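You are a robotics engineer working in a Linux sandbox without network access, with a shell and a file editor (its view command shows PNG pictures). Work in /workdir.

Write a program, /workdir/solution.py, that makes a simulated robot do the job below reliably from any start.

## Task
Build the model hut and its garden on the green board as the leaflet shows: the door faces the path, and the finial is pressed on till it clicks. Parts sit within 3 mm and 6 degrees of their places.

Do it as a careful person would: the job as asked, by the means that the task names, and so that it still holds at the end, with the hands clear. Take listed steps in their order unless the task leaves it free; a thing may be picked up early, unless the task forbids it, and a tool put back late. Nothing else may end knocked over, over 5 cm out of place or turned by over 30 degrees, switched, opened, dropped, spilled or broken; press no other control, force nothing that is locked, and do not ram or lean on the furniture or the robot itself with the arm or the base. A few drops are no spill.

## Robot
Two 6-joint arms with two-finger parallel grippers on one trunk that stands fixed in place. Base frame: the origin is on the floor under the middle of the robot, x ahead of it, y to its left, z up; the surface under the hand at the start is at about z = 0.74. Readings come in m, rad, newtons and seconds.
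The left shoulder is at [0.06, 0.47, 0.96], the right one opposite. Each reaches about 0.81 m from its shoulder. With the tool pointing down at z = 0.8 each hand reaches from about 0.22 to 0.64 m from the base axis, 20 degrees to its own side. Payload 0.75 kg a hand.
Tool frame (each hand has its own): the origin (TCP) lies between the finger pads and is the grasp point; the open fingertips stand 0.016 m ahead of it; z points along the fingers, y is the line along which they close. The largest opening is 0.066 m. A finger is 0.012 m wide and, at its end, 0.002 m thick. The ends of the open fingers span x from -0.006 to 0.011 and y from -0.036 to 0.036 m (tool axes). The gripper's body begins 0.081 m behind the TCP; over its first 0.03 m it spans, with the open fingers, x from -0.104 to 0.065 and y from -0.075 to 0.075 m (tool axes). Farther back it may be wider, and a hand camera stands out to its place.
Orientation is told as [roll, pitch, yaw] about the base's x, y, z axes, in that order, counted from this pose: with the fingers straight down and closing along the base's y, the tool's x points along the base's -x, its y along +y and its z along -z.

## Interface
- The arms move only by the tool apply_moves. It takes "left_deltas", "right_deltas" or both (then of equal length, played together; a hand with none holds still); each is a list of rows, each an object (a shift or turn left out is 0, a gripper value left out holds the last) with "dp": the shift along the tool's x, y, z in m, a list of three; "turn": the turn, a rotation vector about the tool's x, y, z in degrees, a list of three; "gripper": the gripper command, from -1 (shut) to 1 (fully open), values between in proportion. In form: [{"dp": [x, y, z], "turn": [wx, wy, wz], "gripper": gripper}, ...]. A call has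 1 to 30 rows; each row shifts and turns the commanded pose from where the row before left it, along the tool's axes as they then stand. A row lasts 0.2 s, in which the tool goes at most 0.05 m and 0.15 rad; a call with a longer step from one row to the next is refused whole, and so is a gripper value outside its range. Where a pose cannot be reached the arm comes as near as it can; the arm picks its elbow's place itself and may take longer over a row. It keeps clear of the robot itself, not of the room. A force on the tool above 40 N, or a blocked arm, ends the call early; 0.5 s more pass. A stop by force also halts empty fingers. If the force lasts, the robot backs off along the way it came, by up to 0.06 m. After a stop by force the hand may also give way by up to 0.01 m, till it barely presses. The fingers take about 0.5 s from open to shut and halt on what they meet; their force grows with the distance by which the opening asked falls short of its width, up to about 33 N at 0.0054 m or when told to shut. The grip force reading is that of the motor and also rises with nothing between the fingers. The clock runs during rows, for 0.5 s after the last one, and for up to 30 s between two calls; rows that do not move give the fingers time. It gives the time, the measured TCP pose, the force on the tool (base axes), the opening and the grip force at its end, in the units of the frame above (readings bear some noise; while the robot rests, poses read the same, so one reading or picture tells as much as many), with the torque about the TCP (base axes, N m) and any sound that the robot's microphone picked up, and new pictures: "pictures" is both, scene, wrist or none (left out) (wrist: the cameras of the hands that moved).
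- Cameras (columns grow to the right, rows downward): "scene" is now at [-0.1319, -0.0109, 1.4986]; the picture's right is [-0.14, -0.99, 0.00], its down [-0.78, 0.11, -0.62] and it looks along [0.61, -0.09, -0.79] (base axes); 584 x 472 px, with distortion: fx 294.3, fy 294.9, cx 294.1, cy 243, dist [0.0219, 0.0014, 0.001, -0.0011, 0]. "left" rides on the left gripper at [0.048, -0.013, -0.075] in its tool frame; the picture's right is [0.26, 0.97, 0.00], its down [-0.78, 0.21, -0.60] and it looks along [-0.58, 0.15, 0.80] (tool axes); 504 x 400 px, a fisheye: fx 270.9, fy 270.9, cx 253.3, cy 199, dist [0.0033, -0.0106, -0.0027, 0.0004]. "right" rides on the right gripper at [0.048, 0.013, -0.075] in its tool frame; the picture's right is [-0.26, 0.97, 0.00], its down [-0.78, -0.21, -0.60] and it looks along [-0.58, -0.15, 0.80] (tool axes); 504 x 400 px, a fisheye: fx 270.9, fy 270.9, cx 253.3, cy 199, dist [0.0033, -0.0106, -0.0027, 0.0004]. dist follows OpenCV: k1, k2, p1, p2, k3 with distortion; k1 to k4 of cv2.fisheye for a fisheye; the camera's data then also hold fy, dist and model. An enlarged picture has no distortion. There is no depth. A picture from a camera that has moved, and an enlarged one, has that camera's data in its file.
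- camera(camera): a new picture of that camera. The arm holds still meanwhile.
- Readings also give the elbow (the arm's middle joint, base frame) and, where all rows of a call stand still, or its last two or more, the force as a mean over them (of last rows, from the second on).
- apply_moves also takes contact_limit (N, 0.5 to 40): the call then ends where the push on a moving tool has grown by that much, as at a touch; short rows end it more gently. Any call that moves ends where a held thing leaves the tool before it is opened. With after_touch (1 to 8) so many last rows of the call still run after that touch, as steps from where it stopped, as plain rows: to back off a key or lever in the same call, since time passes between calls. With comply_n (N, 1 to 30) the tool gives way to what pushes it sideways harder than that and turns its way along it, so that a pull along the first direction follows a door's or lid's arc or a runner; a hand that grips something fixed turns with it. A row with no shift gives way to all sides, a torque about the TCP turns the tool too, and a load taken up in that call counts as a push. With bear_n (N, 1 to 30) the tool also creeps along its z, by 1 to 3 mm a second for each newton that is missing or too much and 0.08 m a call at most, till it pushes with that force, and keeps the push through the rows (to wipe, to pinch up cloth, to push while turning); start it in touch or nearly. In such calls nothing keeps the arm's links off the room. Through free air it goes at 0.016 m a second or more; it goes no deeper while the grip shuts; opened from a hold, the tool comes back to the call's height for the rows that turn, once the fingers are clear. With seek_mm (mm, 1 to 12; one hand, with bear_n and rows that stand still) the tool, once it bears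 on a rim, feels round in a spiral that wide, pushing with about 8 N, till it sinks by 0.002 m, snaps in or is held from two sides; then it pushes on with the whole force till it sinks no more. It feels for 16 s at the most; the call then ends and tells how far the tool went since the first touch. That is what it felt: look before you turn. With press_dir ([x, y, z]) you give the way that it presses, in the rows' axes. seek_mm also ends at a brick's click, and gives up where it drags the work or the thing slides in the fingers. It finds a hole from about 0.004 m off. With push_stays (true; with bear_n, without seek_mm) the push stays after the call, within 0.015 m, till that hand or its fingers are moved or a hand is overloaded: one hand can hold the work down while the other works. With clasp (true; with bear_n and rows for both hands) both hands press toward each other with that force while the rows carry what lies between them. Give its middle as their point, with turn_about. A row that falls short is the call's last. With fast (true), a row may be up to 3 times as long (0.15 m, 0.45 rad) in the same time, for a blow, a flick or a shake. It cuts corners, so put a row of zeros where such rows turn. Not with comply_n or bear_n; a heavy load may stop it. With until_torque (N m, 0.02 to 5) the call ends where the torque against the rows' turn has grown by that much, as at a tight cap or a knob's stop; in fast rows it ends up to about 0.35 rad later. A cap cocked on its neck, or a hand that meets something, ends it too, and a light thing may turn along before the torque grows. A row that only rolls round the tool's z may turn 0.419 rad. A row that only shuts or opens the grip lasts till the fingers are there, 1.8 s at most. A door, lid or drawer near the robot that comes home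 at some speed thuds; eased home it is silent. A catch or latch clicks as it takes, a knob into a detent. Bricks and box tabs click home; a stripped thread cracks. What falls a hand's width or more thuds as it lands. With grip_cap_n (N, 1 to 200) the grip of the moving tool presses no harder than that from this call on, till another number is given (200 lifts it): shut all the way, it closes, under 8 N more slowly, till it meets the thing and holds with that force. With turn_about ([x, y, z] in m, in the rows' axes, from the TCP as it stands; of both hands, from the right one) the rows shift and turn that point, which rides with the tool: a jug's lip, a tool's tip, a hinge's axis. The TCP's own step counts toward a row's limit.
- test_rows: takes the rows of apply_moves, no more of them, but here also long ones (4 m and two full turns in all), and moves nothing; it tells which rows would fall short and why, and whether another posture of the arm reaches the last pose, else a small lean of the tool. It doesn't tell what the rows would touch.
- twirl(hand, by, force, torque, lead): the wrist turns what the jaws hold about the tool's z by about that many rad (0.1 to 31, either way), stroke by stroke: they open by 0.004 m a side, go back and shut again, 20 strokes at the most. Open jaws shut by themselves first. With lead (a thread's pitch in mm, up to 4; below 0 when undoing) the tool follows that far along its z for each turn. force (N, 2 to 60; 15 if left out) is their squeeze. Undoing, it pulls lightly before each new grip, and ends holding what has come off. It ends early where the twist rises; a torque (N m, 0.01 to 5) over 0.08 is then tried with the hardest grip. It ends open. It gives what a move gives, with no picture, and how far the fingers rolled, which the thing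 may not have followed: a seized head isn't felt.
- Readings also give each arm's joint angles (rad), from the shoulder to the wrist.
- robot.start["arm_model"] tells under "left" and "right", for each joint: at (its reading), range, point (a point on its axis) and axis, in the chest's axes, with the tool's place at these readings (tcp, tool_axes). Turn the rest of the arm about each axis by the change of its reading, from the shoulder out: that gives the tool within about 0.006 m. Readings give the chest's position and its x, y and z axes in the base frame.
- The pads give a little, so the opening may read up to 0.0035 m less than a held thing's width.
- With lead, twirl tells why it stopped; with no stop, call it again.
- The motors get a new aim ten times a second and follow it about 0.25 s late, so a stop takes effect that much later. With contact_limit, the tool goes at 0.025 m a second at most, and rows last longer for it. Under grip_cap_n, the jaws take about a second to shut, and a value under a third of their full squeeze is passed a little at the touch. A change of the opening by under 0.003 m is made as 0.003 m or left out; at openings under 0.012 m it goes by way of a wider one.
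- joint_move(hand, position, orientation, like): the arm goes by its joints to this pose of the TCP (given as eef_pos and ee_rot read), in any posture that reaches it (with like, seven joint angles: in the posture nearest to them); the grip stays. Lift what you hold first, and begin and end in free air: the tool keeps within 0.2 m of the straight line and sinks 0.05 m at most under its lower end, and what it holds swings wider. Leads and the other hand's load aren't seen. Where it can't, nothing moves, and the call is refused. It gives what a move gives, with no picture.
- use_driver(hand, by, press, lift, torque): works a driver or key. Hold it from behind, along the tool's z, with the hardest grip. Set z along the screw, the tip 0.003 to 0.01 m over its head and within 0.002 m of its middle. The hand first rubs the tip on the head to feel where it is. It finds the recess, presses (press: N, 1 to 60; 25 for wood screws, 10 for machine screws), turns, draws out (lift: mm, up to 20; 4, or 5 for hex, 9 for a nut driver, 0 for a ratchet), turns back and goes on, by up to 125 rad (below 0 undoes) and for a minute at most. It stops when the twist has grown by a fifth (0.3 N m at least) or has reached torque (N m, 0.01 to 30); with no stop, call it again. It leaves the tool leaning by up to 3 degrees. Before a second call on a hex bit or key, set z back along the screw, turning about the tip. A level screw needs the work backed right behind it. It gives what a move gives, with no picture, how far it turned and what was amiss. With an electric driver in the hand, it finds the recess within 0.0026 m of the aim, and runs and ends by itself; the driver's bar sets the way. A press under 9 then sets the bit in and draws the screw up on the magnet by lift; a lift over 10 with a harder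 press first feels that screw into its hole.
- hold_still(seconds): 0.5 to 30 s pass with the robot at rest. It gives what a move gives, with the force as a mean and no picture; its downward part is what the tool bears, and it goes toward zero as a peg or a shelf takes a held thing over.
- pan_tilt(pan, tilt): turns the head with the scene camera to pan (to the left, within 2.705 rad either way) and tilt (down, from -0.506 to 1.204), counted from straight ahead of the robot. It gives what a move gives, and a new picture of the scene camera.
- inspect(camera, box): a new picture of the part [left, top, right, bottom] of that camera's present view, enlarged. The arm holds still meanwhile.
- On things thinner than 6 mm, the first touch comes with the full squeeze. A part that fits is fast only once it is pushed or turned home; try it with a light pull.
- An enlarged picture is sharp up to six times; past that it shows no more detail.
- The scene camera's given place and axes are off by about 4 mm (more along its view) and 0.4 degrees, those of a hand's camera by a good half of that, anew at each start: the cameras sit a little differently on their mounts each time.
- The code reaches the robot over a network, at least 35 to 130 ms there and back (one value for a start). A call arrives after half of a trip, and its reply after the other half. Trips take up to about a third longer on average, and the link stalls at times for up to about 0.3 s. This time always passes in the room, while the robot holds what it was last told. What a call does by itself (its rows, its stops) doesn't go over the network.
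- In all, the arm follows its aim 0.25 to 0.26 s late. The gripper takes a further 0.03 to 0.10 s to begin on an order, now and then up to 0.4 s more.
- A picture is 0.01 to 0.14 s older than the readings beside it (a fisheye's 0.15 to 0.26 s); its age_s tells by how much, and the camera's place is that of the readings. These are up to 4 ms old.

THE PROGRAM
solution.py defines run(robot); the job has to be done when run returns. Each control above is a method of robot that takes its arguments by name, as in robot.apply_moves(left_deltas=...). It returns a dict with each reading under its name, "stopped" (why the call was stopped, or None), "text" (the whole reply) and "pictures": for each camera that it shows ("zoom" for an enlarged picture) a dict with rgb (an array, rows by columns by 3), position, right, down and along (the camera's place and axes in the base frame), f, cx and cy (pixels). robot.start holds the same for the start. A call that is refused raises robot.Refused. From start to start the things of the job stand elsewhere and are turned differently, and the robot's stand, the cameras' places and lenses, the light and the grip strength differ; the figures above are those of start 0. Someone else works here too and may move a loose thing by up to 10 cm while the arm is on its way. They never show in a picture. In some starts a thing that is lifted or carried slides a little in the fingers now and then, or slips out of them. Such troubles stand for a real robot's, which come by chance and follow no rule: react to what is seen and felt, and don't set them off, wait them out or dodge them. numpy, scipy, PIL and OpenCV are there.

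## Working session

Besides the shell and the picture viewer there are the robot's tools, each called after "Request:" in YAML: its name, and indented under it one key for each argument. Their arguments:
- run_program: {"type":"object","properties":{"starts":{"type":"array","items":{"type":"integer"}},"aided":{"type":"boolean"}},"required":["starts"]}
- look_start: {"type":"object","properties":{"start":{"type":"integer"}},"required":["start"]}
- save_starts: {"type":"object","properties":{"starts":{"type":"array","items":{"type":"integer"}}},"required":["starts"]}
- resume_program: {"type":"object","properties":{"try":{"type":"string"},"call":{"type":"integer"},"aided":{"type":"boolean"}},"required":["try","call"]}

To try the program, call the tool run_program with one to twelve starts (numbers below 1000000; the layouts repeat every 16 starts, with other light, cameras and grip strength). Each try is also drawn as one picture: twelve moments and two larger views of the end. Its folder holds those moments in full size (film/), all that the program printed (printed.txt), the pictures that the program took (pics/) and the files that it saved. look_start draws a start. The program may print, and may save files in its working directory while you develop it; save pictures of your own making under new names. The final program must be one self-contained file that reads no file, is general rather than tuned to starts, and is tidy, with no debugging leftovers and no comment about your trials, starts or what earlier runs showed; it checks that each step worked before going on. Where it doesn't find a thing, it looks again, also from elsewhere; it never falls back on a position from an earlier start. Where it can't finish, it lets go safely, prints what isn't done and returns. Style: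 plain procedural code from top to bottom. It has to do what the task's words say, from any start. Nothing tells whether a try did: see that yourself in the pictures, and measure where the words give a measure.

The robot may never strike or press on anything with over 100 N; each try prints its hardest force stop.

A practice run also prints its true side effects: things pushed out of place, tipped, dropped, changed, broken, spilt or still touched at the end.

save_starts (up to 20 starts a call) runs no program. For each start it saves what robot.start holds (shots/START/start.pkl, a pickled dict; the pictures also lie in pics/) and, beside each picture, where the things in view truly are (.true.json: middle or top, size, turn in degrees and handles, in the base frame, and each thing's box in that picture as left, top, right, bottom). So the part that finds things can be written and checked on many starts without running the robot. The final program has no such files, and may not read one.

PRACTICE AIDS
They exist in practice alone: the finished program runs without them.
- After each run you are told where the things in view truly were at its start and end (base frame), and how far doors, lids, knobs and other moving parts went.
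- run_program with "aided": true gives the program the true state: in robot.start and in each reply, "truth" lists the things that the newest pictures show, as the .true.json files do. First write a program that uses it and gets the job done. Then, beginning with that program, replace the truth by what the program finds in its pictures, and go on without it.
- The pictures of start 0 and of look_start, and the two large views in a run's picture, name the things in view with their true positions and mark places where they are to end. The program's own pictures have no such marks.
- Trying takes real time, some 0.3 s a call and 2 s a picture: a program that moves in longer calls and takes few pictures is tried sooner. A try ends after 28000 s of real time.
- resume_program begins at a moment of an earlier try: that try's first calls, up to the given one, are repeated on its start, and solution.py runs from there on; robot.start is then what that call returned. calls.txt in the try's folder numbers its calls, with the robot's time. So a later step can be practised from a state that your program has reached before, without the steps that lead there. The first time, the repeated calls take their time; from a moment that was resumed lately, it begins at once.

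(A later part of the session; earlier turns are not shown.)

```bash
cd /workdir; cat src/f_move.py src/g_plan.py
```

```text
# ---------------------------------------------------------------- moving an arm

def within_stretch(q):
    """Joint angles with the elbow no straighter than it goes. The wrist stays on its line from the shoulder."""
    return q + max(ELBOW_STRETCHED - q[2], 0.0) * np.array([0, -0.5, 1, 0, -0.5, 0])


def true_joints(arm, T):
    """The readings at which the hand will truly be at a pose."""
    return within_stretch(joints_for(arm, T @ inverse(arm['hand']['T'])) - arm['offsets'])


def hand_at(arm, q):
    return tool_at(arm, q + arm['offsets'])


def take_in(world, arm, reply):
    side = arm['name']
    note(world, arm, read_pose(reply, side))
    arm['opening'] = reply[side + '_gripper_width'] / MM
    arm['lead'] = lead_of(arm, reply.get(side + '_mean force', reply[side + '_force']), reply[side + '_moment'])
    world['sounds'] += str(reply.get('heard') or '')


def play(world, arm, rows):
    """Runs rows and lets the arm come to rest; tells whether the rows ran to their end."""
    for first in range(0, len(rows), 26):
        rest = [{}] * (4 if first + 26 >= len(rows) else 0)
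        try:
            reply = world['robot'].apply_moves(**{arm['name'] + '_deltas': rows[first:first + 26] + rest})
        except world['robot'].Refused:
            return False
        take_in(world, arm, reply)
        if reply['stopped']:
            return False
    return True


def rows_through(arm, aims, pace):
    """Rows that take the aim through these joint angles, at most pace mm a row; None is a pause."""
    rows, q = [], arm['q'] + arm['lead']
    T = tool_at(arm, q)
    for goal in aims:
        if goal is None:
            rows.append({})
            continue
        goal = within_stretch(goal)
        way = [tool_at(arm, between) for between in np.linspace(q, goal, 7)]
        steps = np.array([step_of(inverse(a) @ b) for a, b in zip(way, way[1:])])
        longest = max(length(steps[:, :3]).max() / (pace * MM), length(steps[:, 3:]).max() / (0.0033 * pace), 1e-6)
        for between in np.linspace(q, goal, int(np.ceil(6 * longest)) + 1)[1:]:
            following = tool_at(arm, between)
            step = step_of(inverse(T) @ following)
            rows.append({'dp': step[:3].tolist(), 'turn': np.degrees(step[3:]).tolist()})
            T = following
        q = goal
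    return rows


def follow(world, arm, path, pace=40.0):
    """Takes the joints through a path of readings, aiming ahead by what sag and friction hold back."""
    aims, q = [], arm['q']
    slack = arm['lead'] - friction_of(arm, q)[0]
    for goal in path:
        if goal is not None:
            sag, friction = friction_of(arm, goal)
            slack, q = np.clip(np.clip(slack, -friction, friction) + 2 * (goal - q), -friction, friction), goal
        aims.append(None if goal is None else goal + sag + slack)
    return play(world, arm, rows_through(arm, aims, pace))


def straight(arm, start, goal, step=0.008):
    """Readings along the straight way between two poses of the hand."""
    way = step_of(inverse(start) @ goal)
    count = 1 + int(max(length(way[:3]) / step, length(way[3:]) / 0.1))
    return [true_joints(arm, start @ step_pose(way * k / count)) for k in range(1, count + 1)]


def error_of(arm, goal, point):
    """The shift of a point of the hand and the turn that would bring the hand to the goal, in the room's axes."""
    T = placed(arm['hand'])
    return np.concatenate([carry(goal, point) - carry(T, point), vector_of(goal[:3, :3] @ T[:3, :3].T)])


GRID = np.mgrid[-4:5, -4:5, -4:5].reshape(3, -1).T


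def creep(world, arm, shift, point, push=0.0):
    """Shifts a point of the hand by a little. The step is the one that is likeliest to do it, given how far each joint
    is from overcoming its friction. A push that is pent up counts toward the shift, so repeated steps press no harder;
    push is the force with which the point is to bear on what is under it."""
    effect = jacobian(arm, arm['q'] + arm['offsets'], carry(placed(arm['hand']), point))
    rates = np.linalg.inv(effect)[:, :3]
    sag, friction = friction_of(arm, arm['q'])
    slack, best = arm['lead'] - sag + GIVE * effect[2] * push, shift - UP * push * 2 * MM
    edge = np.clip(slack, -friction, friction)
    slack = edge + np.sign(slack) * np.maximum(np.abs(slack) - 1.15 * friction - 0.0005, 0)
    for size in (12.0, 4.0, 1.3, 0.4, 0.12):
        steps = best + GRID * size * MM
        cost = 0.1 * (length(steps - shift) / (MM + 3 * MM * push)) ** 2
        for scale in (1.0,) if push else (0.8, 1.0, 1.2):
            pull = steps @ rates.T + slack + (scale - 1) * edge
            moved = (pull - np.clip(pull, -scale * friction, scale * friction)) @ effect[:3].T
            cost += (((moved - shift) / (np.array([0.2, 0.2, 0.7]) * MM)) ** 2).sum(1)
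        best = steps[cost.argmin()]
    count = 1 + int(length(best) / (10 * MM))
    return play(world, arm, [{'dp': (tool_at(arm, arm['q'] + arm['lead'])[:3, :3].T @ best / count).tolist()}] * count)


def set_grip(world, arm, opening):
    return play(world, arm, [{'gripper': float(np.clip(opening / (FULL_OPENING / 2) - 1, -1, 1))}])


# ---------------------------------------------------------------- free ways

def obstacles(world, arm, *left_out):
    """The shapes that the arm has to keep clear of, each with the inverse of its pose."""
    things = [thing for thing in without(known(world), *left_out) if not rides_on(thing, arm)]
    found = [(thing, inverse(placed(thing))) for thing in things]
    for other in without(world['arms'], arm):
        found += [(piece, inverse(placed(other['hand']) @ at)) for piece, at in hand_pieces(other, other['opening'])]
    return found


def clearance(pieces, poses, fixed, enough=0.03):
    """The least gap that pieces riding on a hand leave to the table, the robot and the obstacles, over its poses."""
    middles = np.array([carry(inverse(back), form['middle']) for form, back in fixed]).reshape(-1, 3)
    reaches = np.array([form['reach'] for form, _ in fixed])
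    for T in poses:
        for piece, at in pieces:
            here = T @ at
            points = carry(here, piece['skin'])
            enough = min(enough, points[:, 2].min() - TABLE_Z, (points[:, ::2] - PLINTH).max(1).min())
            for k in np.flatnonzero(length(middles - carry(here, piece['middle'])) < reaches + piece['reach'] + enough):
                enough = gap_between(piece, fixed[k][0], fixed[k][1] @ here, enough)
            if enough < -0.002:
                return enough
    return enough


def carried(arm):
    return hand_pieces(arm, arm['opening']) + ([] if arm['holds'] is None else [(arm['holds'], arm['holds']['T'])])


def travel(world, arm, goal, pace=40.0):
    """Goes to a pose by the lowest way that keeps clear of all that is known."""
    start, end = arm['q'], true_joints(arm, goal)
    pieces, fixed = carried(arm), obstacles(world, arm)
    best = None
    for rise in (0.0, 0.02, 0.04, 0.07, 0.1, 0.14, 0.19, 0.25):
        path = [start, end]
        if rise > 0:
            top = max(hand_at(arm, q)[2, 3] for q in path) + rise - 0.02
            path = [start, raised(arm, start, top), raised(arm, end, top), end]
        way = np.concatenate([np.linspace(a, b, 2 + int(length((b - a) * (0.6, 0.6, 0.4, 0.2, 0.2, 0.1)) / 0.012))
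                              for a, b in zip(path, path[1:])])
        poses = [hand_at(arm, q) for q in way]
        gaps = np.array([clearance(pieces + [forearm_piece(arm, T)], [T], fixed) for T in poses])
        due = [gaps[k] - 0.002 + 0.3 * length(np.array(poses)[:, :3, 3] - poses[k][:3, 3]) for k in (0, -1)]
        spare = (gaps - np.minimum(np.min(due, 0), 0.018)).min()
        if best is None or spare > best[0]:
            best = spare, path
        if spare >= 0:
            break
    path = best[1]
    return follow(world, arm, path[1:] if len(path) == 2 else [path[1], None, path[2], None, path[3]], pace)


def raised(arm, q, height):
    """Readings with the hand straight above where it is at q, or swung up from the shoulder if that is out of reach."""
    T = hand_at(arm, q)
    rise = max(height - T[2, 3], 0.0)
    for share in (1.0, 0.75, 0.5, 0.25, 0.0):
        above = shifted(T, UP * rise * share)
        if leeway(arm, above) > -0.03:
            break
    return true_joints(arm, above) - (0, rise * (1 - share) / length(T[:2, 3] - arm['shoulder'][:2]), 0, 0, 0, 0)


def other_arm(world, arm):
    return without(world['arms'], arm)[0]


def park(world, arm):
    goal = pose((0.3, np.sign(arm['shoulder'][1]) * 0.55, 1.08), FINGERS_DOWN)
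    if length(error_of(arm, goal, np.zeros(3))[:3]) > 0.04:
        travel(world, arm, goal)


def pointing(heading_of_tilt, tilt, roll):
    """A hand's turn: fingers leaning by tilt towards a heading, rolled about their own axis."""
    return rot_z(heading_of_tilt) @ rot_y(-tilt) @ FINGERS_DOWN @ rot_z(roll)


def peer(world, arm, target, roll, swing, height):
    """Takes a hand to where its camera looks at a spot on the table; tells whether it found such a place."""
    park(world, other_arm(world, arm))
    away = np.arctan2(*(target - arm['shoulder'])[1::-1])
    for rise, back, tilt in product((height, height + 0.06, height + 0.13), (0, 0.04, 0.08, 0.12), (10, 20, 30, 40)):
        turn = pointing(away + swing * DEG, tilt * DEG, roll * DEG)
        aside = turn @ (0.55 * rise, 0, -0.8 * rise) - back * rot_z(away)[:, 0]
        goal = pose((target + aside) * (1, 1, 0) + UP * (TABLE_Z + rise), turn)
        if leeway(arm, goal) > 0.03 and clearance(carried(arm), [goal], obstacles(world, arm)) > 0.025:
            return travel(world, arm, goal)
    return False


# ---------------------------------------------------------------- choosing a grip

# For each kind of part: the heading of the line along which the fingers close, the width there,
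# the height at which the fingers cross the part's axis, and the lowest height that they reach.
GRIPS = {'post': [(90, 20, 66, 53)], 'plain wall': [(90, 6, 63, 55.5)],
         'door wall': [(90, 6, 63, 55.5), (270, 6, 63, 55.5)], 'window wall': [(90, 6, 63, 55.5), (270, 6, 63, 55.5)],
         'fence': [(90, 6, 31, 20), (0, 52, 31, 20)], 'barrel': [(0, 26, 32, 20)], 'finial': [(0, 24, 8.5, 3)],
         'large roof': [(0, 28, 36, 29.8)], 'medium roof': [(0, 28, 28, 22)], 'small roof': [(0, 14, 34, 28)],
         'trunk': [(0, 16, 45, 33)], 'wide crown': [(0, 56, 12, 4)], 'small crown': [(0, 40, 10, 3)]}
HOVER = 0.035
EASY, HARDEST = 2.5, 20.0  # costs of a plan


def grips_of(name):
    """The poses of a hand that holds such a part, in the part's frame, with the width held and a cost."""
    for across, width, cross, low in GRIPS[name]:
        for tilt in np.radians(np.arange(-60, 61, 6)):
            beyond = min((cross + 2 * abs(np.sin(tilt)) - low - 5 * abs(np.sin(tilt))) / np.cos(tilt), 16.0)
            turn = pointing((across - 90) * DEG, tilt, 0)
            middle = UP * (low + 5 * abs(np.sin(tilt)) + beyond * np.cos(tilt))
            yield pose((middle + turn[:, 2] * (beyond - FINGERTIP)) * MM, turn), width, ((tilt - 0.15) / 0.7) ** 2


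def alike(name, T):
    """All poses in which a part looks the same as at T."""
    period = SYMMETRY.get(name, 2 * np.pi) or np.pi / 12
    return [T @ pose(turn=rot_z(a)) for a in np.arange(0, 2 * np.pi - 0.01, period)]


def opening_for(width):
    return min(width + 16, FULL_OPENING)


def reach_cost(arm, T, rise):
    room = min(leeway(arm, T), leeway(arm, shifted(T, UP * rise)) + 0.02)
    return np.inf if room < -0.012 else (0.05 / max(room, 0.005)) ** 2 + 0.15 * joints_for(arm, T)[3] ** 2


def room_cost(world, arm, part, at, T, opening, fixed):
    """What it costs that the hand at T comes near other things, or hides the part at its pose from the scene camera."""
    palm, *fingers = hand_pieces(arm, opening)
    poses = [shifted(T, UP * rise) for rise in (0, 0.015, 0.035)]
    gap = min(0.35 * clearance([palm, forearm_piece(arm, T)], poses, fixed + [(part, inverse(at))], 0.035) - 0.0005,
              clearance(fingers, poses, fixed, 0.012))
    if gap < 0.0003:
        return np.inf
    eye = placed(world['head'])[:3, 3]
    points = carry(at, part['skin'][::1 + len(part['skin']) // 40])
    far = cast([body('piece', piece, T @ offset) for piece, offset in [palm] + fingers], eye, unit(points - eye))[0]
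    return (0.003 / gap) ** 2 + 0.8 * np.mean(far < length(points - eye))


def best_end(world, arm, part, options, grip, opening, fixed, bound=np.inf):
    """The cheapest of a part's poses [(cost of reach, pose), ...] for a hand that holds it so."""
    best = bound, None
    for cost, at in options:
        if cost < best[0]:
            cost += room_cost(world, arm, part, at, at @ grip, opening, fixed)
            best = (cost, at) if cost < best[0] else best
    return best if best[1] is not None else (np.inf, None)


def ranked(arm, name, T, grip, rise):
    return sorted([(reach_cost(arm, at @ grip, rise), at) for at in alike(name, T)], key=lambda option: option[0])


def plan(world, part, start, goal, depth, bound=HARDEST):
    """The best way to take a part from one pose to another: (cost, arm, the hand's pose in the part's frame, width)."""
    drafts = []
    fixed = [(thing, inverse(placed(thing))) for thing in without(known(world), part)]
    for arm in world['arms']:
        for grip, width, cost in grips_of(part['name']):
            goals = ranked(arm, part['name'], goal, grip, depth + 0.02)
            if goals[0][0] < np.inf:
                starts = ranked(arm, part['name'], start, grip, HOVER)
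                drafts.append((cost + starts[0][0] + goals[0][0], cost, arm, grip, width, starts, goals))
    best = bound, None, None, None
    for least, cost, arm, grip, width, starts, goals in sorted(drafts, key=lambda draft: draft[0]):
        if least < best[0]:
            cost += best_end(world, arm, part, goals, grip, opening_for(width), fixed, best[0] - cost - starts[0][0])[0]
            if cost < np.inf:
                first, at = best_end(world, arm, part, starts, grip, opening_for(width), fixed, best[0] - cost)
                best = best if at is None else (cost + first, arm, inverse(start) @ at @ grip, width)
    return best


def firm_lawn(board):
    """A map of the lawn, a pixel for each mm, that is set where there is no hole or edge nearby."""
    lawn = np.ones((201, 261), np.uint8)
    for hole in [solid for solid in board['solids'] if solid['stuff'] == 'hole']:
        cv2.fillConvexPoly(lawn, cv2.convexHull(np.int32(skin_of([hole])[:, :2] / MM + (130.5, 100.5))), 0)
    return cv2.erode(lawn, np.ones((11, 11)), borderValue=0)


def tray_fronts(world):
    """How near each tray comes to the robot; so far there is table for certain."""
    return [carry(placed(tray), tray['skin'])[:, 0].min() for tray in world['trays']]


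def free_spots(world, part):
    """The poses in which a part can stand free, on the lawn or on the table between the trays.
    Those that both arms reach best come first."""
    board, lawn = world['board'], firm_lawn(world['board'])
    foot = part['skin'][part['skin'][:, 2] < part['skin'][:, 2].min() + 0.5 * MM] * (1, 1, 0)
    spread = foot @ np.array([rot_z(a)[:, 0] for a in np.arange(12) * np.pi / 6]).T
    front = min(tray_fronts(world))
    period = SYMMETRY.get(part['name'], 2 * np.pi)
    spots = []
    for x, y in np.mgrid[front:0.6:0.012, -0.15:0.15:0.012].reshape(2, -1).T:
        for turn in np.arange(0, period - 0.01, np.pi / 6) if period else [0.0]:
            T = pose((x, y, TABLE_Z), rot_z(turn))
            sole = carry(inverse(placed(board)) @ T, foot)[:, :2]
            firm = sample(lawn, sole / MM + (130, 100)) > 0
            if np.all(spread[firm].max(0, initial=0) > np.minimum(0.9 * spread.max(0), 0.013)):
                spots.append((board, shifted(T, UP * LAWN * MM)))
            elif x > front + part['reach'] and floor_at(world, T[None, :3, 3])[0] == 0:
                spots.append((None, T))
    spots.sort(key=lambda spot: max(length(spot[1][:3, 3] - arm['shoulder']) for arm in world['arms']))
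    for base, T in spots:
        others = [(thing, inverse(placed(thing))) for thing in without(known(world), part, base)]
        if clearance([(part, np.eye(4))], [shifted(T, UP * 0.016)], others, 0.015) > 0.012:
            yield T


def plan_via(world, part, goal, depth, bound):
    """A spot where a part is left to be taken anew, by the other hand as a rule, and the plan to bring it there."""
    best, tried = (bound, None, None), []
    for T in free_spots(world, part):
        if all(length((T - other)[:2, 3]) > 0.035 or abs(wrapped(heading(T) - heading(other))) > 0.4
               for other in tried):
            tried.append(T)
            second = plan(world, part, T, goal, depth, best[0] - 0.3)
            first = plan(world, part, placed(part), T, 0.0, best[0] - second[0]) if second[1] else second
            if first[1] is not None:
                best = first[0] + second[0], T, first
            if len(tried) >= (12 if best[1] is not None else 30):
                break
    return best[1:]


def make_step(name, base, T, depth):
    """A kind of part, what it is set on, its pose there and how deep it goes in.
    Its home is where it belongs on the board or tray, wherever the parts under it have got to."""
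    return {'name': name, 'base': base, 'T': T, 'home': T, 'depth': depth, 'part': None, 'guides': [], 'failures': 0,
            'view': max(0.75 * SHAPES[name]['reach'] + 0.015, 0.035)}


def stand_at(world, part, T):
    return make_step(part['name'], world['board'], inverse(placed(world['board'])) @ T, 0.0)


def make_steps(world):
    """The leaflet's steps in their order."""
    x, y = HUT
    steps = [('post', 'board', (a, b, 10), 0, 10) for a, b in POST_HOLES]
    steps += [('door wall', 'board', (x, y - 38, LAWN), 0, 70), ('window wall', 'board', (x + 38, y, LAWN), 90, 70),
              ('window wall', 'board', (x - 38, y, LAWN), -90, 70), ('plain wall', 'board', (x, y + 38, LAWN), 180, 70),
              ('large roof', 'board', (x, y, 82), 0, 8), ('medium roof', 'large roof', (0, 0, 28), 0, 14),
              ('small roof', 'medium roof', (0, 0, 20), 0, 14), ('finial', 'small roof', (0, 0, 24.3), 0, 13.5),
              ('trunk', 'board', (*TREE_HOLE, 10), 0, 10), ('wide crown', 'trunk', (0, 0, 55), 0, 40),
              ('small crown', 'trunk', (0, 0, 79), 0, 16)]
    steps += [('fence', 'board', (a, b, 10), 0, 10) for a, b in FENCE_SLOTS]
    steps += [('barrel', 'board', (*BARREL_HOLE, 10), 0, 10)]
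    named = {thing['name']: thing for thing in world['things']}
    steps = [make_step(name, named[base], pose(np.array(spot) * MM, rot_z(turn * DEG)), depth * MM)
             for name, base, spot, turn, depth in steps]
    for step in steps[4:9]:
        step['guides'] = [post for post in steps[:4] if length((post['T'] - step['T'])[:2, 3]) < 60 * MM]
    for step, below in product(steps, steps):
        if step['base']['name'] == below['name']:
            step['home'] = below['home'] @ step['T']
    return steps


def seat_of(step):
    return placed(step['base']) @ step['T']


def home_of(step):
    return placed(root_of(step['base'])) @ step['home']
```

```bash
cd /workdir; cat src/h_handle.py
```

```text
# ---------------------------------------------------------------- looking from close by

def shaken(world, thing, shift, turn):
    """Allows for a thing having slid on what it stands on (mm, degrees)."""
    loosen(world, thing, adjoint(pose(turn=placed(thing)[:3, :3].T)) @ doubt((shift, shift, 0.0), (0.0, 0.0, turn)))


def slid(world, arm, shift, turn):
    """Allows for the held part having slid between the pads (mm, degrees)."""
    part = arm['holds']
    in_hand = doubt(shift * np.array([1, 0.1, 1]), turn * np.array([0.15, 1, 0.15]))
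    loosen(world, part, adjoint(inverse(part['T'])) @ in_hand)


def seat(world, step, part):
    """Believes a part to be in its seat, give or take the play that it has there."""
    loose = 1.3 if part['name'] == 'large roof' else 0.5
    put(world, part, step['base'], step['T'], doubt((loose, loose, 0.8), 0.3 if 'roof' in part['name'] else 1.0))


def jostled(world, step):
    """Allows for what a touch at this step's seat does to the board and to the parts nearby."""
    shaken(world, root_of(step['base']), 1.0, 0.3)
    for other in world['steps']:
        if other['part'] is not None and length((home_of(other) - home_of(step))[:2, 3]) < 60 * MM:
            seat(world, other, other['part'])


def look(world, arm, part, base, point, radius):
    """Looks at a spot with the hand's camera and the scene camera; tells whether the part and the base are there.
    While they match the pictures poorly, they are sought again as if they had moved farther."""
    views = [take(world, arm['camera']), take(world, arm['camera'], point, radius),
             take(world, world['head'], point, 0.14)]
    needed = without([part, base], None)
    start = remember(world)
    best = 0.0, start
    for more in (0.0, 3.0, 8.0):
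        recall(world, start)
        if part is arm['holds']:
            slid(world, arm, more, 2 * more)
        else:
            loosen(world, part, doubt(more * np.array([1, 1, 0.5]), more))
        if base is not None:
            shaken(world, root_of(base), more, more / 3)
        if fit(world, views, known(world), needed):
            score = min(thing['share'] for thing in needed) - 0.018 * more
            best = (score, remember(world)) if score > best[0] else best
        if best[0] > 0.75:
            break
    recall(world, best[1])
    return best[1] is not start


def look_at(world, arm, part, base=None):
    return look(world, arm, part, base, middle_of(part), part['reach'] + 0.015)


# ---------------------------------------------------------------- fine moves

def glide(world, arm, goal, point, above, pace=4.0):
    """Creeps up or down till a point of the hand is a height above where the goal has it, keeping over the goal."""
    for _ in range(4 + int(abs(error_of(arm, goal, point)[2] + above) / (pace * MM))):
        shift = error_of(arm, goal, point)[:3] + UP * above
        if abs(shift[2]) < (0.7 + 0.1 * above / MM) * MM:
            break
        shift[2] = np.clip(shift[2], -pace * MM, pace * MM)
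        if not creep(world, arm, shift, point):
            return False
    return True


def trim(world, arm, goal, point):
    """Creeps sideways till a point of the hand is over where the goal has it."""
    for _ in range(4):
        shift = error_of(arm, goal, point)[:3] * (1, 1, 0)
        if length(shift) < 0.8 * MM or not creep(world, arm, shift, point):
            break


def lined_up(arm, goal):
    error = error_of(arm, goal, np.zeros(3))
    return length(error[3:]) < 1.5 * DEG and length(error[:2]) < 4 * MM


def line_up(world, arm, goal, above):
    """Brings the hand over the goal. It comes from higher up and a little rolled, so that all joints are under way."""
    over = shifted(goal, UP * above)
    if not lined_up(arm, goal):
        height = max(placed(arm['hand'])[2, 3] - over[2, 3], 4 * MM)
        if not follow(world, arm, straight(arm, placed(arm['hand']), shifted(over, UP * height)), 15.0):
            return False
    before = shifted(over, UP * 5 * MM) @ pose(turn=rot_z(1.5 * DEG))
    return follow(world, arm, straight(arm, placed(arm['hand']), before) + [None, true_joints(arm, over)], 10.0)


def go_up(world, arm, height):
    T = placed(arm['hand'])
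    return follow(world, arm, straight(arm, T, shifted(T, UP * height)), 15.0)


# ---------------------------------------------------------------- taking a part

def holding(arm):
    return arm['holds'] is not None and abs(arm['opening'] - arm['width'] + 1) < 3


def grasp(world, arm, part, grip, width):
    """Closes the hand on a part, if that is found about where it was believed to be."""
    arm['width'], centre, planned = width, np.zeros(3), placed(part) @ grip
    park(world, other_arm(world, arm))
    if not (set_grip(world, arm, opening_for(width)) and travel(world, arm, shifted(planned, UP * (HOVER + 0.01)))):
        return False
    shaken(world, root_of(part), 1.0, 0.3)
    if not (look_at(world, arm, part) and length((placed(part) @ grip - planned)[:3, 3]) < 12 * MM
            and line_up(world, arm, placed(part) @ grip, 0.014) and look_at(world, arm, part)):
        return False
    goal = placed(part) @ grip
    if not glide(world, arm, goal, centre, 0.0, 5.0):
        return False
    for _ in range(3):
        error = error_of(arm, goal, centre)[:3]
        if abs(error @ goal[:3, 1]) > 0.6 * MM or length(error) > 1.8 * MM:
            creep(world, arm, error, centre)
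    set_grip(world, arm, 0.0)
    if abs(arm['opening'] - width + 1) > 3:
        return False
    shaken(world, root_of(part), 2.0, 0.7)
    off = step_of(inverse(placed(arm['hand'])) @ placed(part) @ grip) * (1, 0, 1, 0, 1, 0)
    spread = adjoint(grip) @ doubt((1.2, 0.3, 1.2), (0.4, 1.5, 0.6))
    put(world, part, arm['hand'], step_pose(off) @ inverse(grip), spread)
    arm['holds'] = part
    return True


def lift(world, arm):
    """Draws the held part straight up out of whatever it stands in."""
    part = arm['holds']
    return (glide(world, arm, placed(arm['hand']), part['T'][:3, 3], part['sunk'] + 0.007, 5.0)
            and go_up(world, arm, 0.017) and holding(arm) and look_at(world, arm, part))


# ---------------------------------------------------------------- setting a part in its place

def mouth_of(step):
    """The part's pose where it begins to enter. Posts that guide it count as they really stand."""
    T = shifted(seat_of(step), UP * step['depth'])
    if not step['guides']:
        return T
    due = np.array([T[:3, 3] + 0.79 * (seat_of(guide) - T)[:3, 3] * (1, 1, 0) for guide in step['guides']])
    off = np.array([carry(placed(guide['part']) @ inverse(seat_of(guide)), point)
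                    for guide, point in zip(step['guides'], due)]) - due
    arms = due - due.mean(0)
    turn = np.cross(arms, off)[:, 2].sum() / (arms ** 2).sum()
    return pose(T[:3, 3] + off.mean(0), rot_z(turn) @ T[:3, :3])


def has_slid(world, arm):
    """Looks whether the held part has moved in the fingers. If it hasn't, the belief stays as it was."""
    part, belief = arm['holds'], remember(world)
    before = part['T']
    slid(world, arm, 1.5, 2.0)
    look_at(world, arm, part)
    change = step_of(inverse(before) @ part['T'])
    if length(change[:3]) > 2.5 * MM or length(change[3:5]) > 5 * DEG:
        return True
    recall(world, belief)
    return False


PUSHES = (0.0, 1.0, 2.5, 2.5, 2.5, 4.0)


def sink(world, arm, mouth, home, foot, depth):
    """Comes down softly on the mouth and goes on towards home, pressing a little harder while the part doesn't move.
    A part that has caught on the rim turns in the fingers instead, which is looked for early on a long way.
    It ends just short of the bottom, for a push on that would drag the work sideways. Gives the way that is left."""
    for _ in range(10):
        shift = error_of(arm, mouth, foot)[:3]
        if shift[2] > -1.5 * MM:
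            break
        free = shift[2] < -5 * MM or length(shift[:2]) < 0.8 * MM
        shift[2] = -3 * MM if shift[2] < -7 * MM else -2 * MM if free else -MM
        creep(world, arm, shift, foot)
    short, stuck = min(0.2 * depth, 1.4 * MM + 0.03 * depth), 0
    checks = [way for way in (2.5 * MM, 9 * MM, 22 * MM) if way < depth - 12 * MM]
    while True:
        shift = error_of(arm, mouth, foot)[:3]
        left, inside = depth - shift[2], shift[2] > 3.5 * MM
        if left < short + 0.8 * MM or stuck >= (1 if left < short + 2 * MM else len(PUSHES)):
            return left
        if checks and shift[2] > checks[0] and checks.pop(0) and has_slid(world, arm):
            return left
        down = 1.5 * MM if stuck else min(left - short, (6 if inside else 3) * MM)
        wiggle = rot_z(2.1 * stuck)[:, 0] * 0.7 * MM * (stuck > 2)
        aside = (0.7 * error_of(arm, home, foot)[:3] if inside else shift) + wiggle
        moved = creep(world, arm, aside * (1, 1, 0) - UP * down, foot, PUSHES[stuck])
        stuck = 0 if moved and error_of(arm, mouth, foot)[2] - shift[2] > 0.7 * MM else stuck + 1


def miss_of(step, part):
    """How far a part's foot is beside its home and above it, and by how much the part is turned or leans."""
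    T = inverse(home_of(step)) @ placed(part)
    period = SYMMETRY.get(part['name'], 2 * np.pi)
    return length(T[:2, 3]), T[2, 3], max(lean(T), abs(wrapped(heading(T), period)) if period else 0.0)


def seated(step, part):
    beside, above, turn = miss_of(step, part)
    return beside < (2.6 if step['depth'] else 15) * MM and abs(above) < 3 * MM and turn < 5 * DEG


# Where a part is tried, in mm along and across the hand camera's line of sight; along it the pictures tell least.
DITHER = [(0.0, 0.0), (0.0, 0.0), (1.0, 0.4), (-1.0, 0.4), (0.0, -0.7), (1.9, -0.2), (-1.9, -0.2)]


def guides_stand(step):
    """Tells whether the last look showed the posts beside a seat, as far as they were in sight."""
    return all(guide['part']['share'] > 0.3 or guide['part']['count'] < 30 for guide in step['guides'])


def aim(world, arm, step, spin, aside):
    """Holds the part over its mouth and looks at both; tells whether they are seen."""
    part = arm['holds']
    for _ in range(3):
        line_up(world, arm, shifted(mouth_of(step), aside) @ spin @ inverse(part['T']), 0.011)
        shaken(world, root_of(step['base']), 0.4, 0.1)
        slid(world, arm, 0.4, 0.5)
        if not (holding(arm) and look(world, arm, part, step['base'], mouth_of(step)[:3, 3], step['view'])):
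            return False
        if lined_up(arm, mouth_of(step) @ spin @ inverse(part['T'])):
            break
    return guides_stand(step)


def insert(world, arm, step, spin):
    """Brings the held part into its seat. If it sticks on the way, it is lifted and tried again a little aside."""
    part, enough = arm['holds'], 2.2 * MM + min(0.2 * step['depth'], 8 * MM)
    for along, across in DITHER:
        aside = rot_z(heading(placed(arm['hand']))) @ (along * MM, across * MM, 0)
        if not aim(world, arm, step, spin, aside):
            return False
        hold, foot = spin @ inverse(part['T']), part['T'][:3, 3]
        mouth = shifted(mouth_of(step), aside) @ hold
        left = sink(world, arm, mouth, home_of(step) @ hold, foot, step['depth'])
        jostled(world, step)
        if left < enough and holding(arm):
            slid(world, arm, 1.5, 1.0)
            look_at(world, arm, part)
            if miss_of(step, part)[1] < enough + MM:
                if step['depth']:
                    trim(world, arm, home_of(step) @ spin @ inverse(part['T']), part['T'][:3, 3])
                return holding(arm)
        glide(world, arm, mouth, foot, 0.011, 6.0)
        jostled(world, step)
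        slid(world, arm, 2.0, 3.0)
    return False


def steady(world, arm, step, part):
    """A thin part that is to stand free may tip against a finger. The fingers close in and open till it is upright."""
    for narrow in [arm['width'] + 3.0, 0.0] * 3:
        put(world, part, step['base'], step['T'], doubt((1.5, 1.5, 0.3), (3, 3, 1.5)))
        if look_at(world, arm, part) and lean(placed(part)) < 3 * DEG:
            return
        set_grip(world, arm, narrow)
        set_grip(world, arm, opening_for(arm['width']))


def release(world, arm, step):
    """Opens the fingers, takes the hand up and looks whether the part and the posts beside it sit as they should."""
    part, arm['holds'] = arm['holds'], None
    set_grip(world, arm, opening_for(arm['width']))
    if not step['depth']:
        steady(world, arm, step, part)
    go_up(world, arm, HOVER)
    jostled(world, step)
    if step['depth']:
        seat(world, step, part)
    else:
        put(world, part, step['base'], step['T'], doubt((2, 2, 0.3), (0.3, 0.3, 2)))
    part['sunk'] = step['depth']
    return (look_at(world, arm, part, root_of(step['base'])) and seated(step, part) and guides_stand(step)
            and all(miss_of(guide, guide['part'])[2] < 2.5 * DEG for guide in step['guides']))


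def spin_for(world, arm, step):
    """Of the ways in which the held part may be turned in its seat, the one that suits the hand best, if any does."""
    part = arm['holds']
    grip = inverse(part['T'])
    options = ranked(arm, part['name'], seat_of(step), grip, step['depth'] + 0.02)
    at = best_end(world, arm, part, options, grip, opening_for(arm['width']), obstacles(world, arm))[1]
    return None if at is None else inverse(seat_of(step)) @ at


def place(world, arm, step):
    """Takes the held part to its place; tells whether it sits there."""
    part, spin = arm['holds'], spin_for(world, arm, step)
    if spin is None or not travel(world, arm, shifted(mouth_of(step), UP * 0.028) @ spin @ inverse(part['T'])):
        return False
    shaken(world, root_of(step['base']), 1.5, 0.5)
    slid(world, arm, 1.5, 2.0)
    return (holding(arm) and look(world, arm, part, step['base'], mouth_of(step)[:3, 3], step['view'] + 0.02)
            and insert(world, arm, step, spin) and release(world, arm, step))


# ---------------------------------------------------------------- the finial

TIP = UP * FINGERTIP * MM


def plan_press(world, finial):
    """An arm and its hand's pose in the finial's frame, with a fingertip on either shoulder of the cone.
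    An arm yields towards its own shoulder when it pushes, so the fingers close along that line and can't slide off."""
    choices = []
    for arm, tilt, at in product(world['arms'], np.radians(np.arange(-28, 29, 4)), alike('finial', placed(finial))):
        between = np.array([0, -4.8 * np.sin(tilt), 28.0 - 7.5 * np.cos(tilt)]) * MM
        T = at @ pose(between, rot_x(tilt) @ FINGERS_DOWN) @ pose(-TIP)
        askew = unit((T[:3, 3] - arm['shoulder'])[:2]) @ T[:2, 0]
        away = length(error_of(arm, T, TIP) * (1, 1, 1, 0.1, 0.1, 0.1))
        cost = reach_cost(arm, T, 0.02) + (tilt / 0.3) ** 2 + 6 * askew ** 2 + away
        choices.append((cost, arm, inverse(placed(finial)) @ T))
    return min(choices, key=lambda choice: choice[0])[1:]


def press(world, step):
    """Presses on the finial, harder and harder, till it clicks."""
    finial = step['part']
    arm, grip = plan_press(world, finial)
    park(world, other_arm(world, arm))
    travel(world, arm, shifted(placed(finial) @ grip, UP * 0.035))
    set_grip(world, arm, 12.0)
    line_up(world, arm, placed(finial) @ grip, 0.018)
    shaken(world, world['board'], 1.0, 0.3)
    if not look(world, arm, finial, world['board'], middle_of(finial), 0.035):
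        return
    goal = placed(finial) @ grip
    glide(world, arm, goal, TIP, 0.0015, 3.0)
    trim(world, arm, goal, TIP)
    outward = unit((goal[:3, 3] - arm['shoulder']) * (1, 1, 0))
    for push in (2, 6, 10, 14, 18, 22, 26, 30):
        shift = error_of(arm, goal, TIP)[:3] * (1, 1, 0) + outward * 0.08 * push * MM - UP * MM
        if not creep(world, arm, shift, TIP, push) or 'snap' in world['sounds']:
            break
    creep(world, arm, error_of(arm, goal, TIP)[:3] * (1, 1, 0), TIP, push / 3)
    glide(world, arm, goal, TIP, 0.012, 6.0)
    go_up(world, arm, 0.02)
    set_grip(world, arm, 40.0)
    jostled(world, step)
    look(world, arm, finial, world['board'], middle_of(finial) - UP * 0.03, 0.08)


def centre_roofs(world, step):
    """The roofs have play on the walls, and the press may have shifted them; they are moved back by the finial."""
    finial = step['part']
    for _ in range(2):
        if max(miss_of(other, other['part'])[0] for other in world['steps'] if other['part'] is not None
               and rides_on(finial, other['part'])) < 2 * MM:
            return
        _, arm, grip, width = plan(world, finial, placed(finial), placed(finial), 0.0)
        if arm is None:
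            return
        if grasp(world, arm, finial, grip, width):
            look_at(world, arm, finial, world['board'])
            foot = finial['T'][:3, 3]
            trim(world, arm, shifted(placed(arm['hand']), 1.3 * (home_of(step) - placed(finial))[:3, 3]), foot)
            release(world, arm, step)
        else:
            set_grip(world, arm, opening_for(width))
            go_up(world, arm, HOVER)
```

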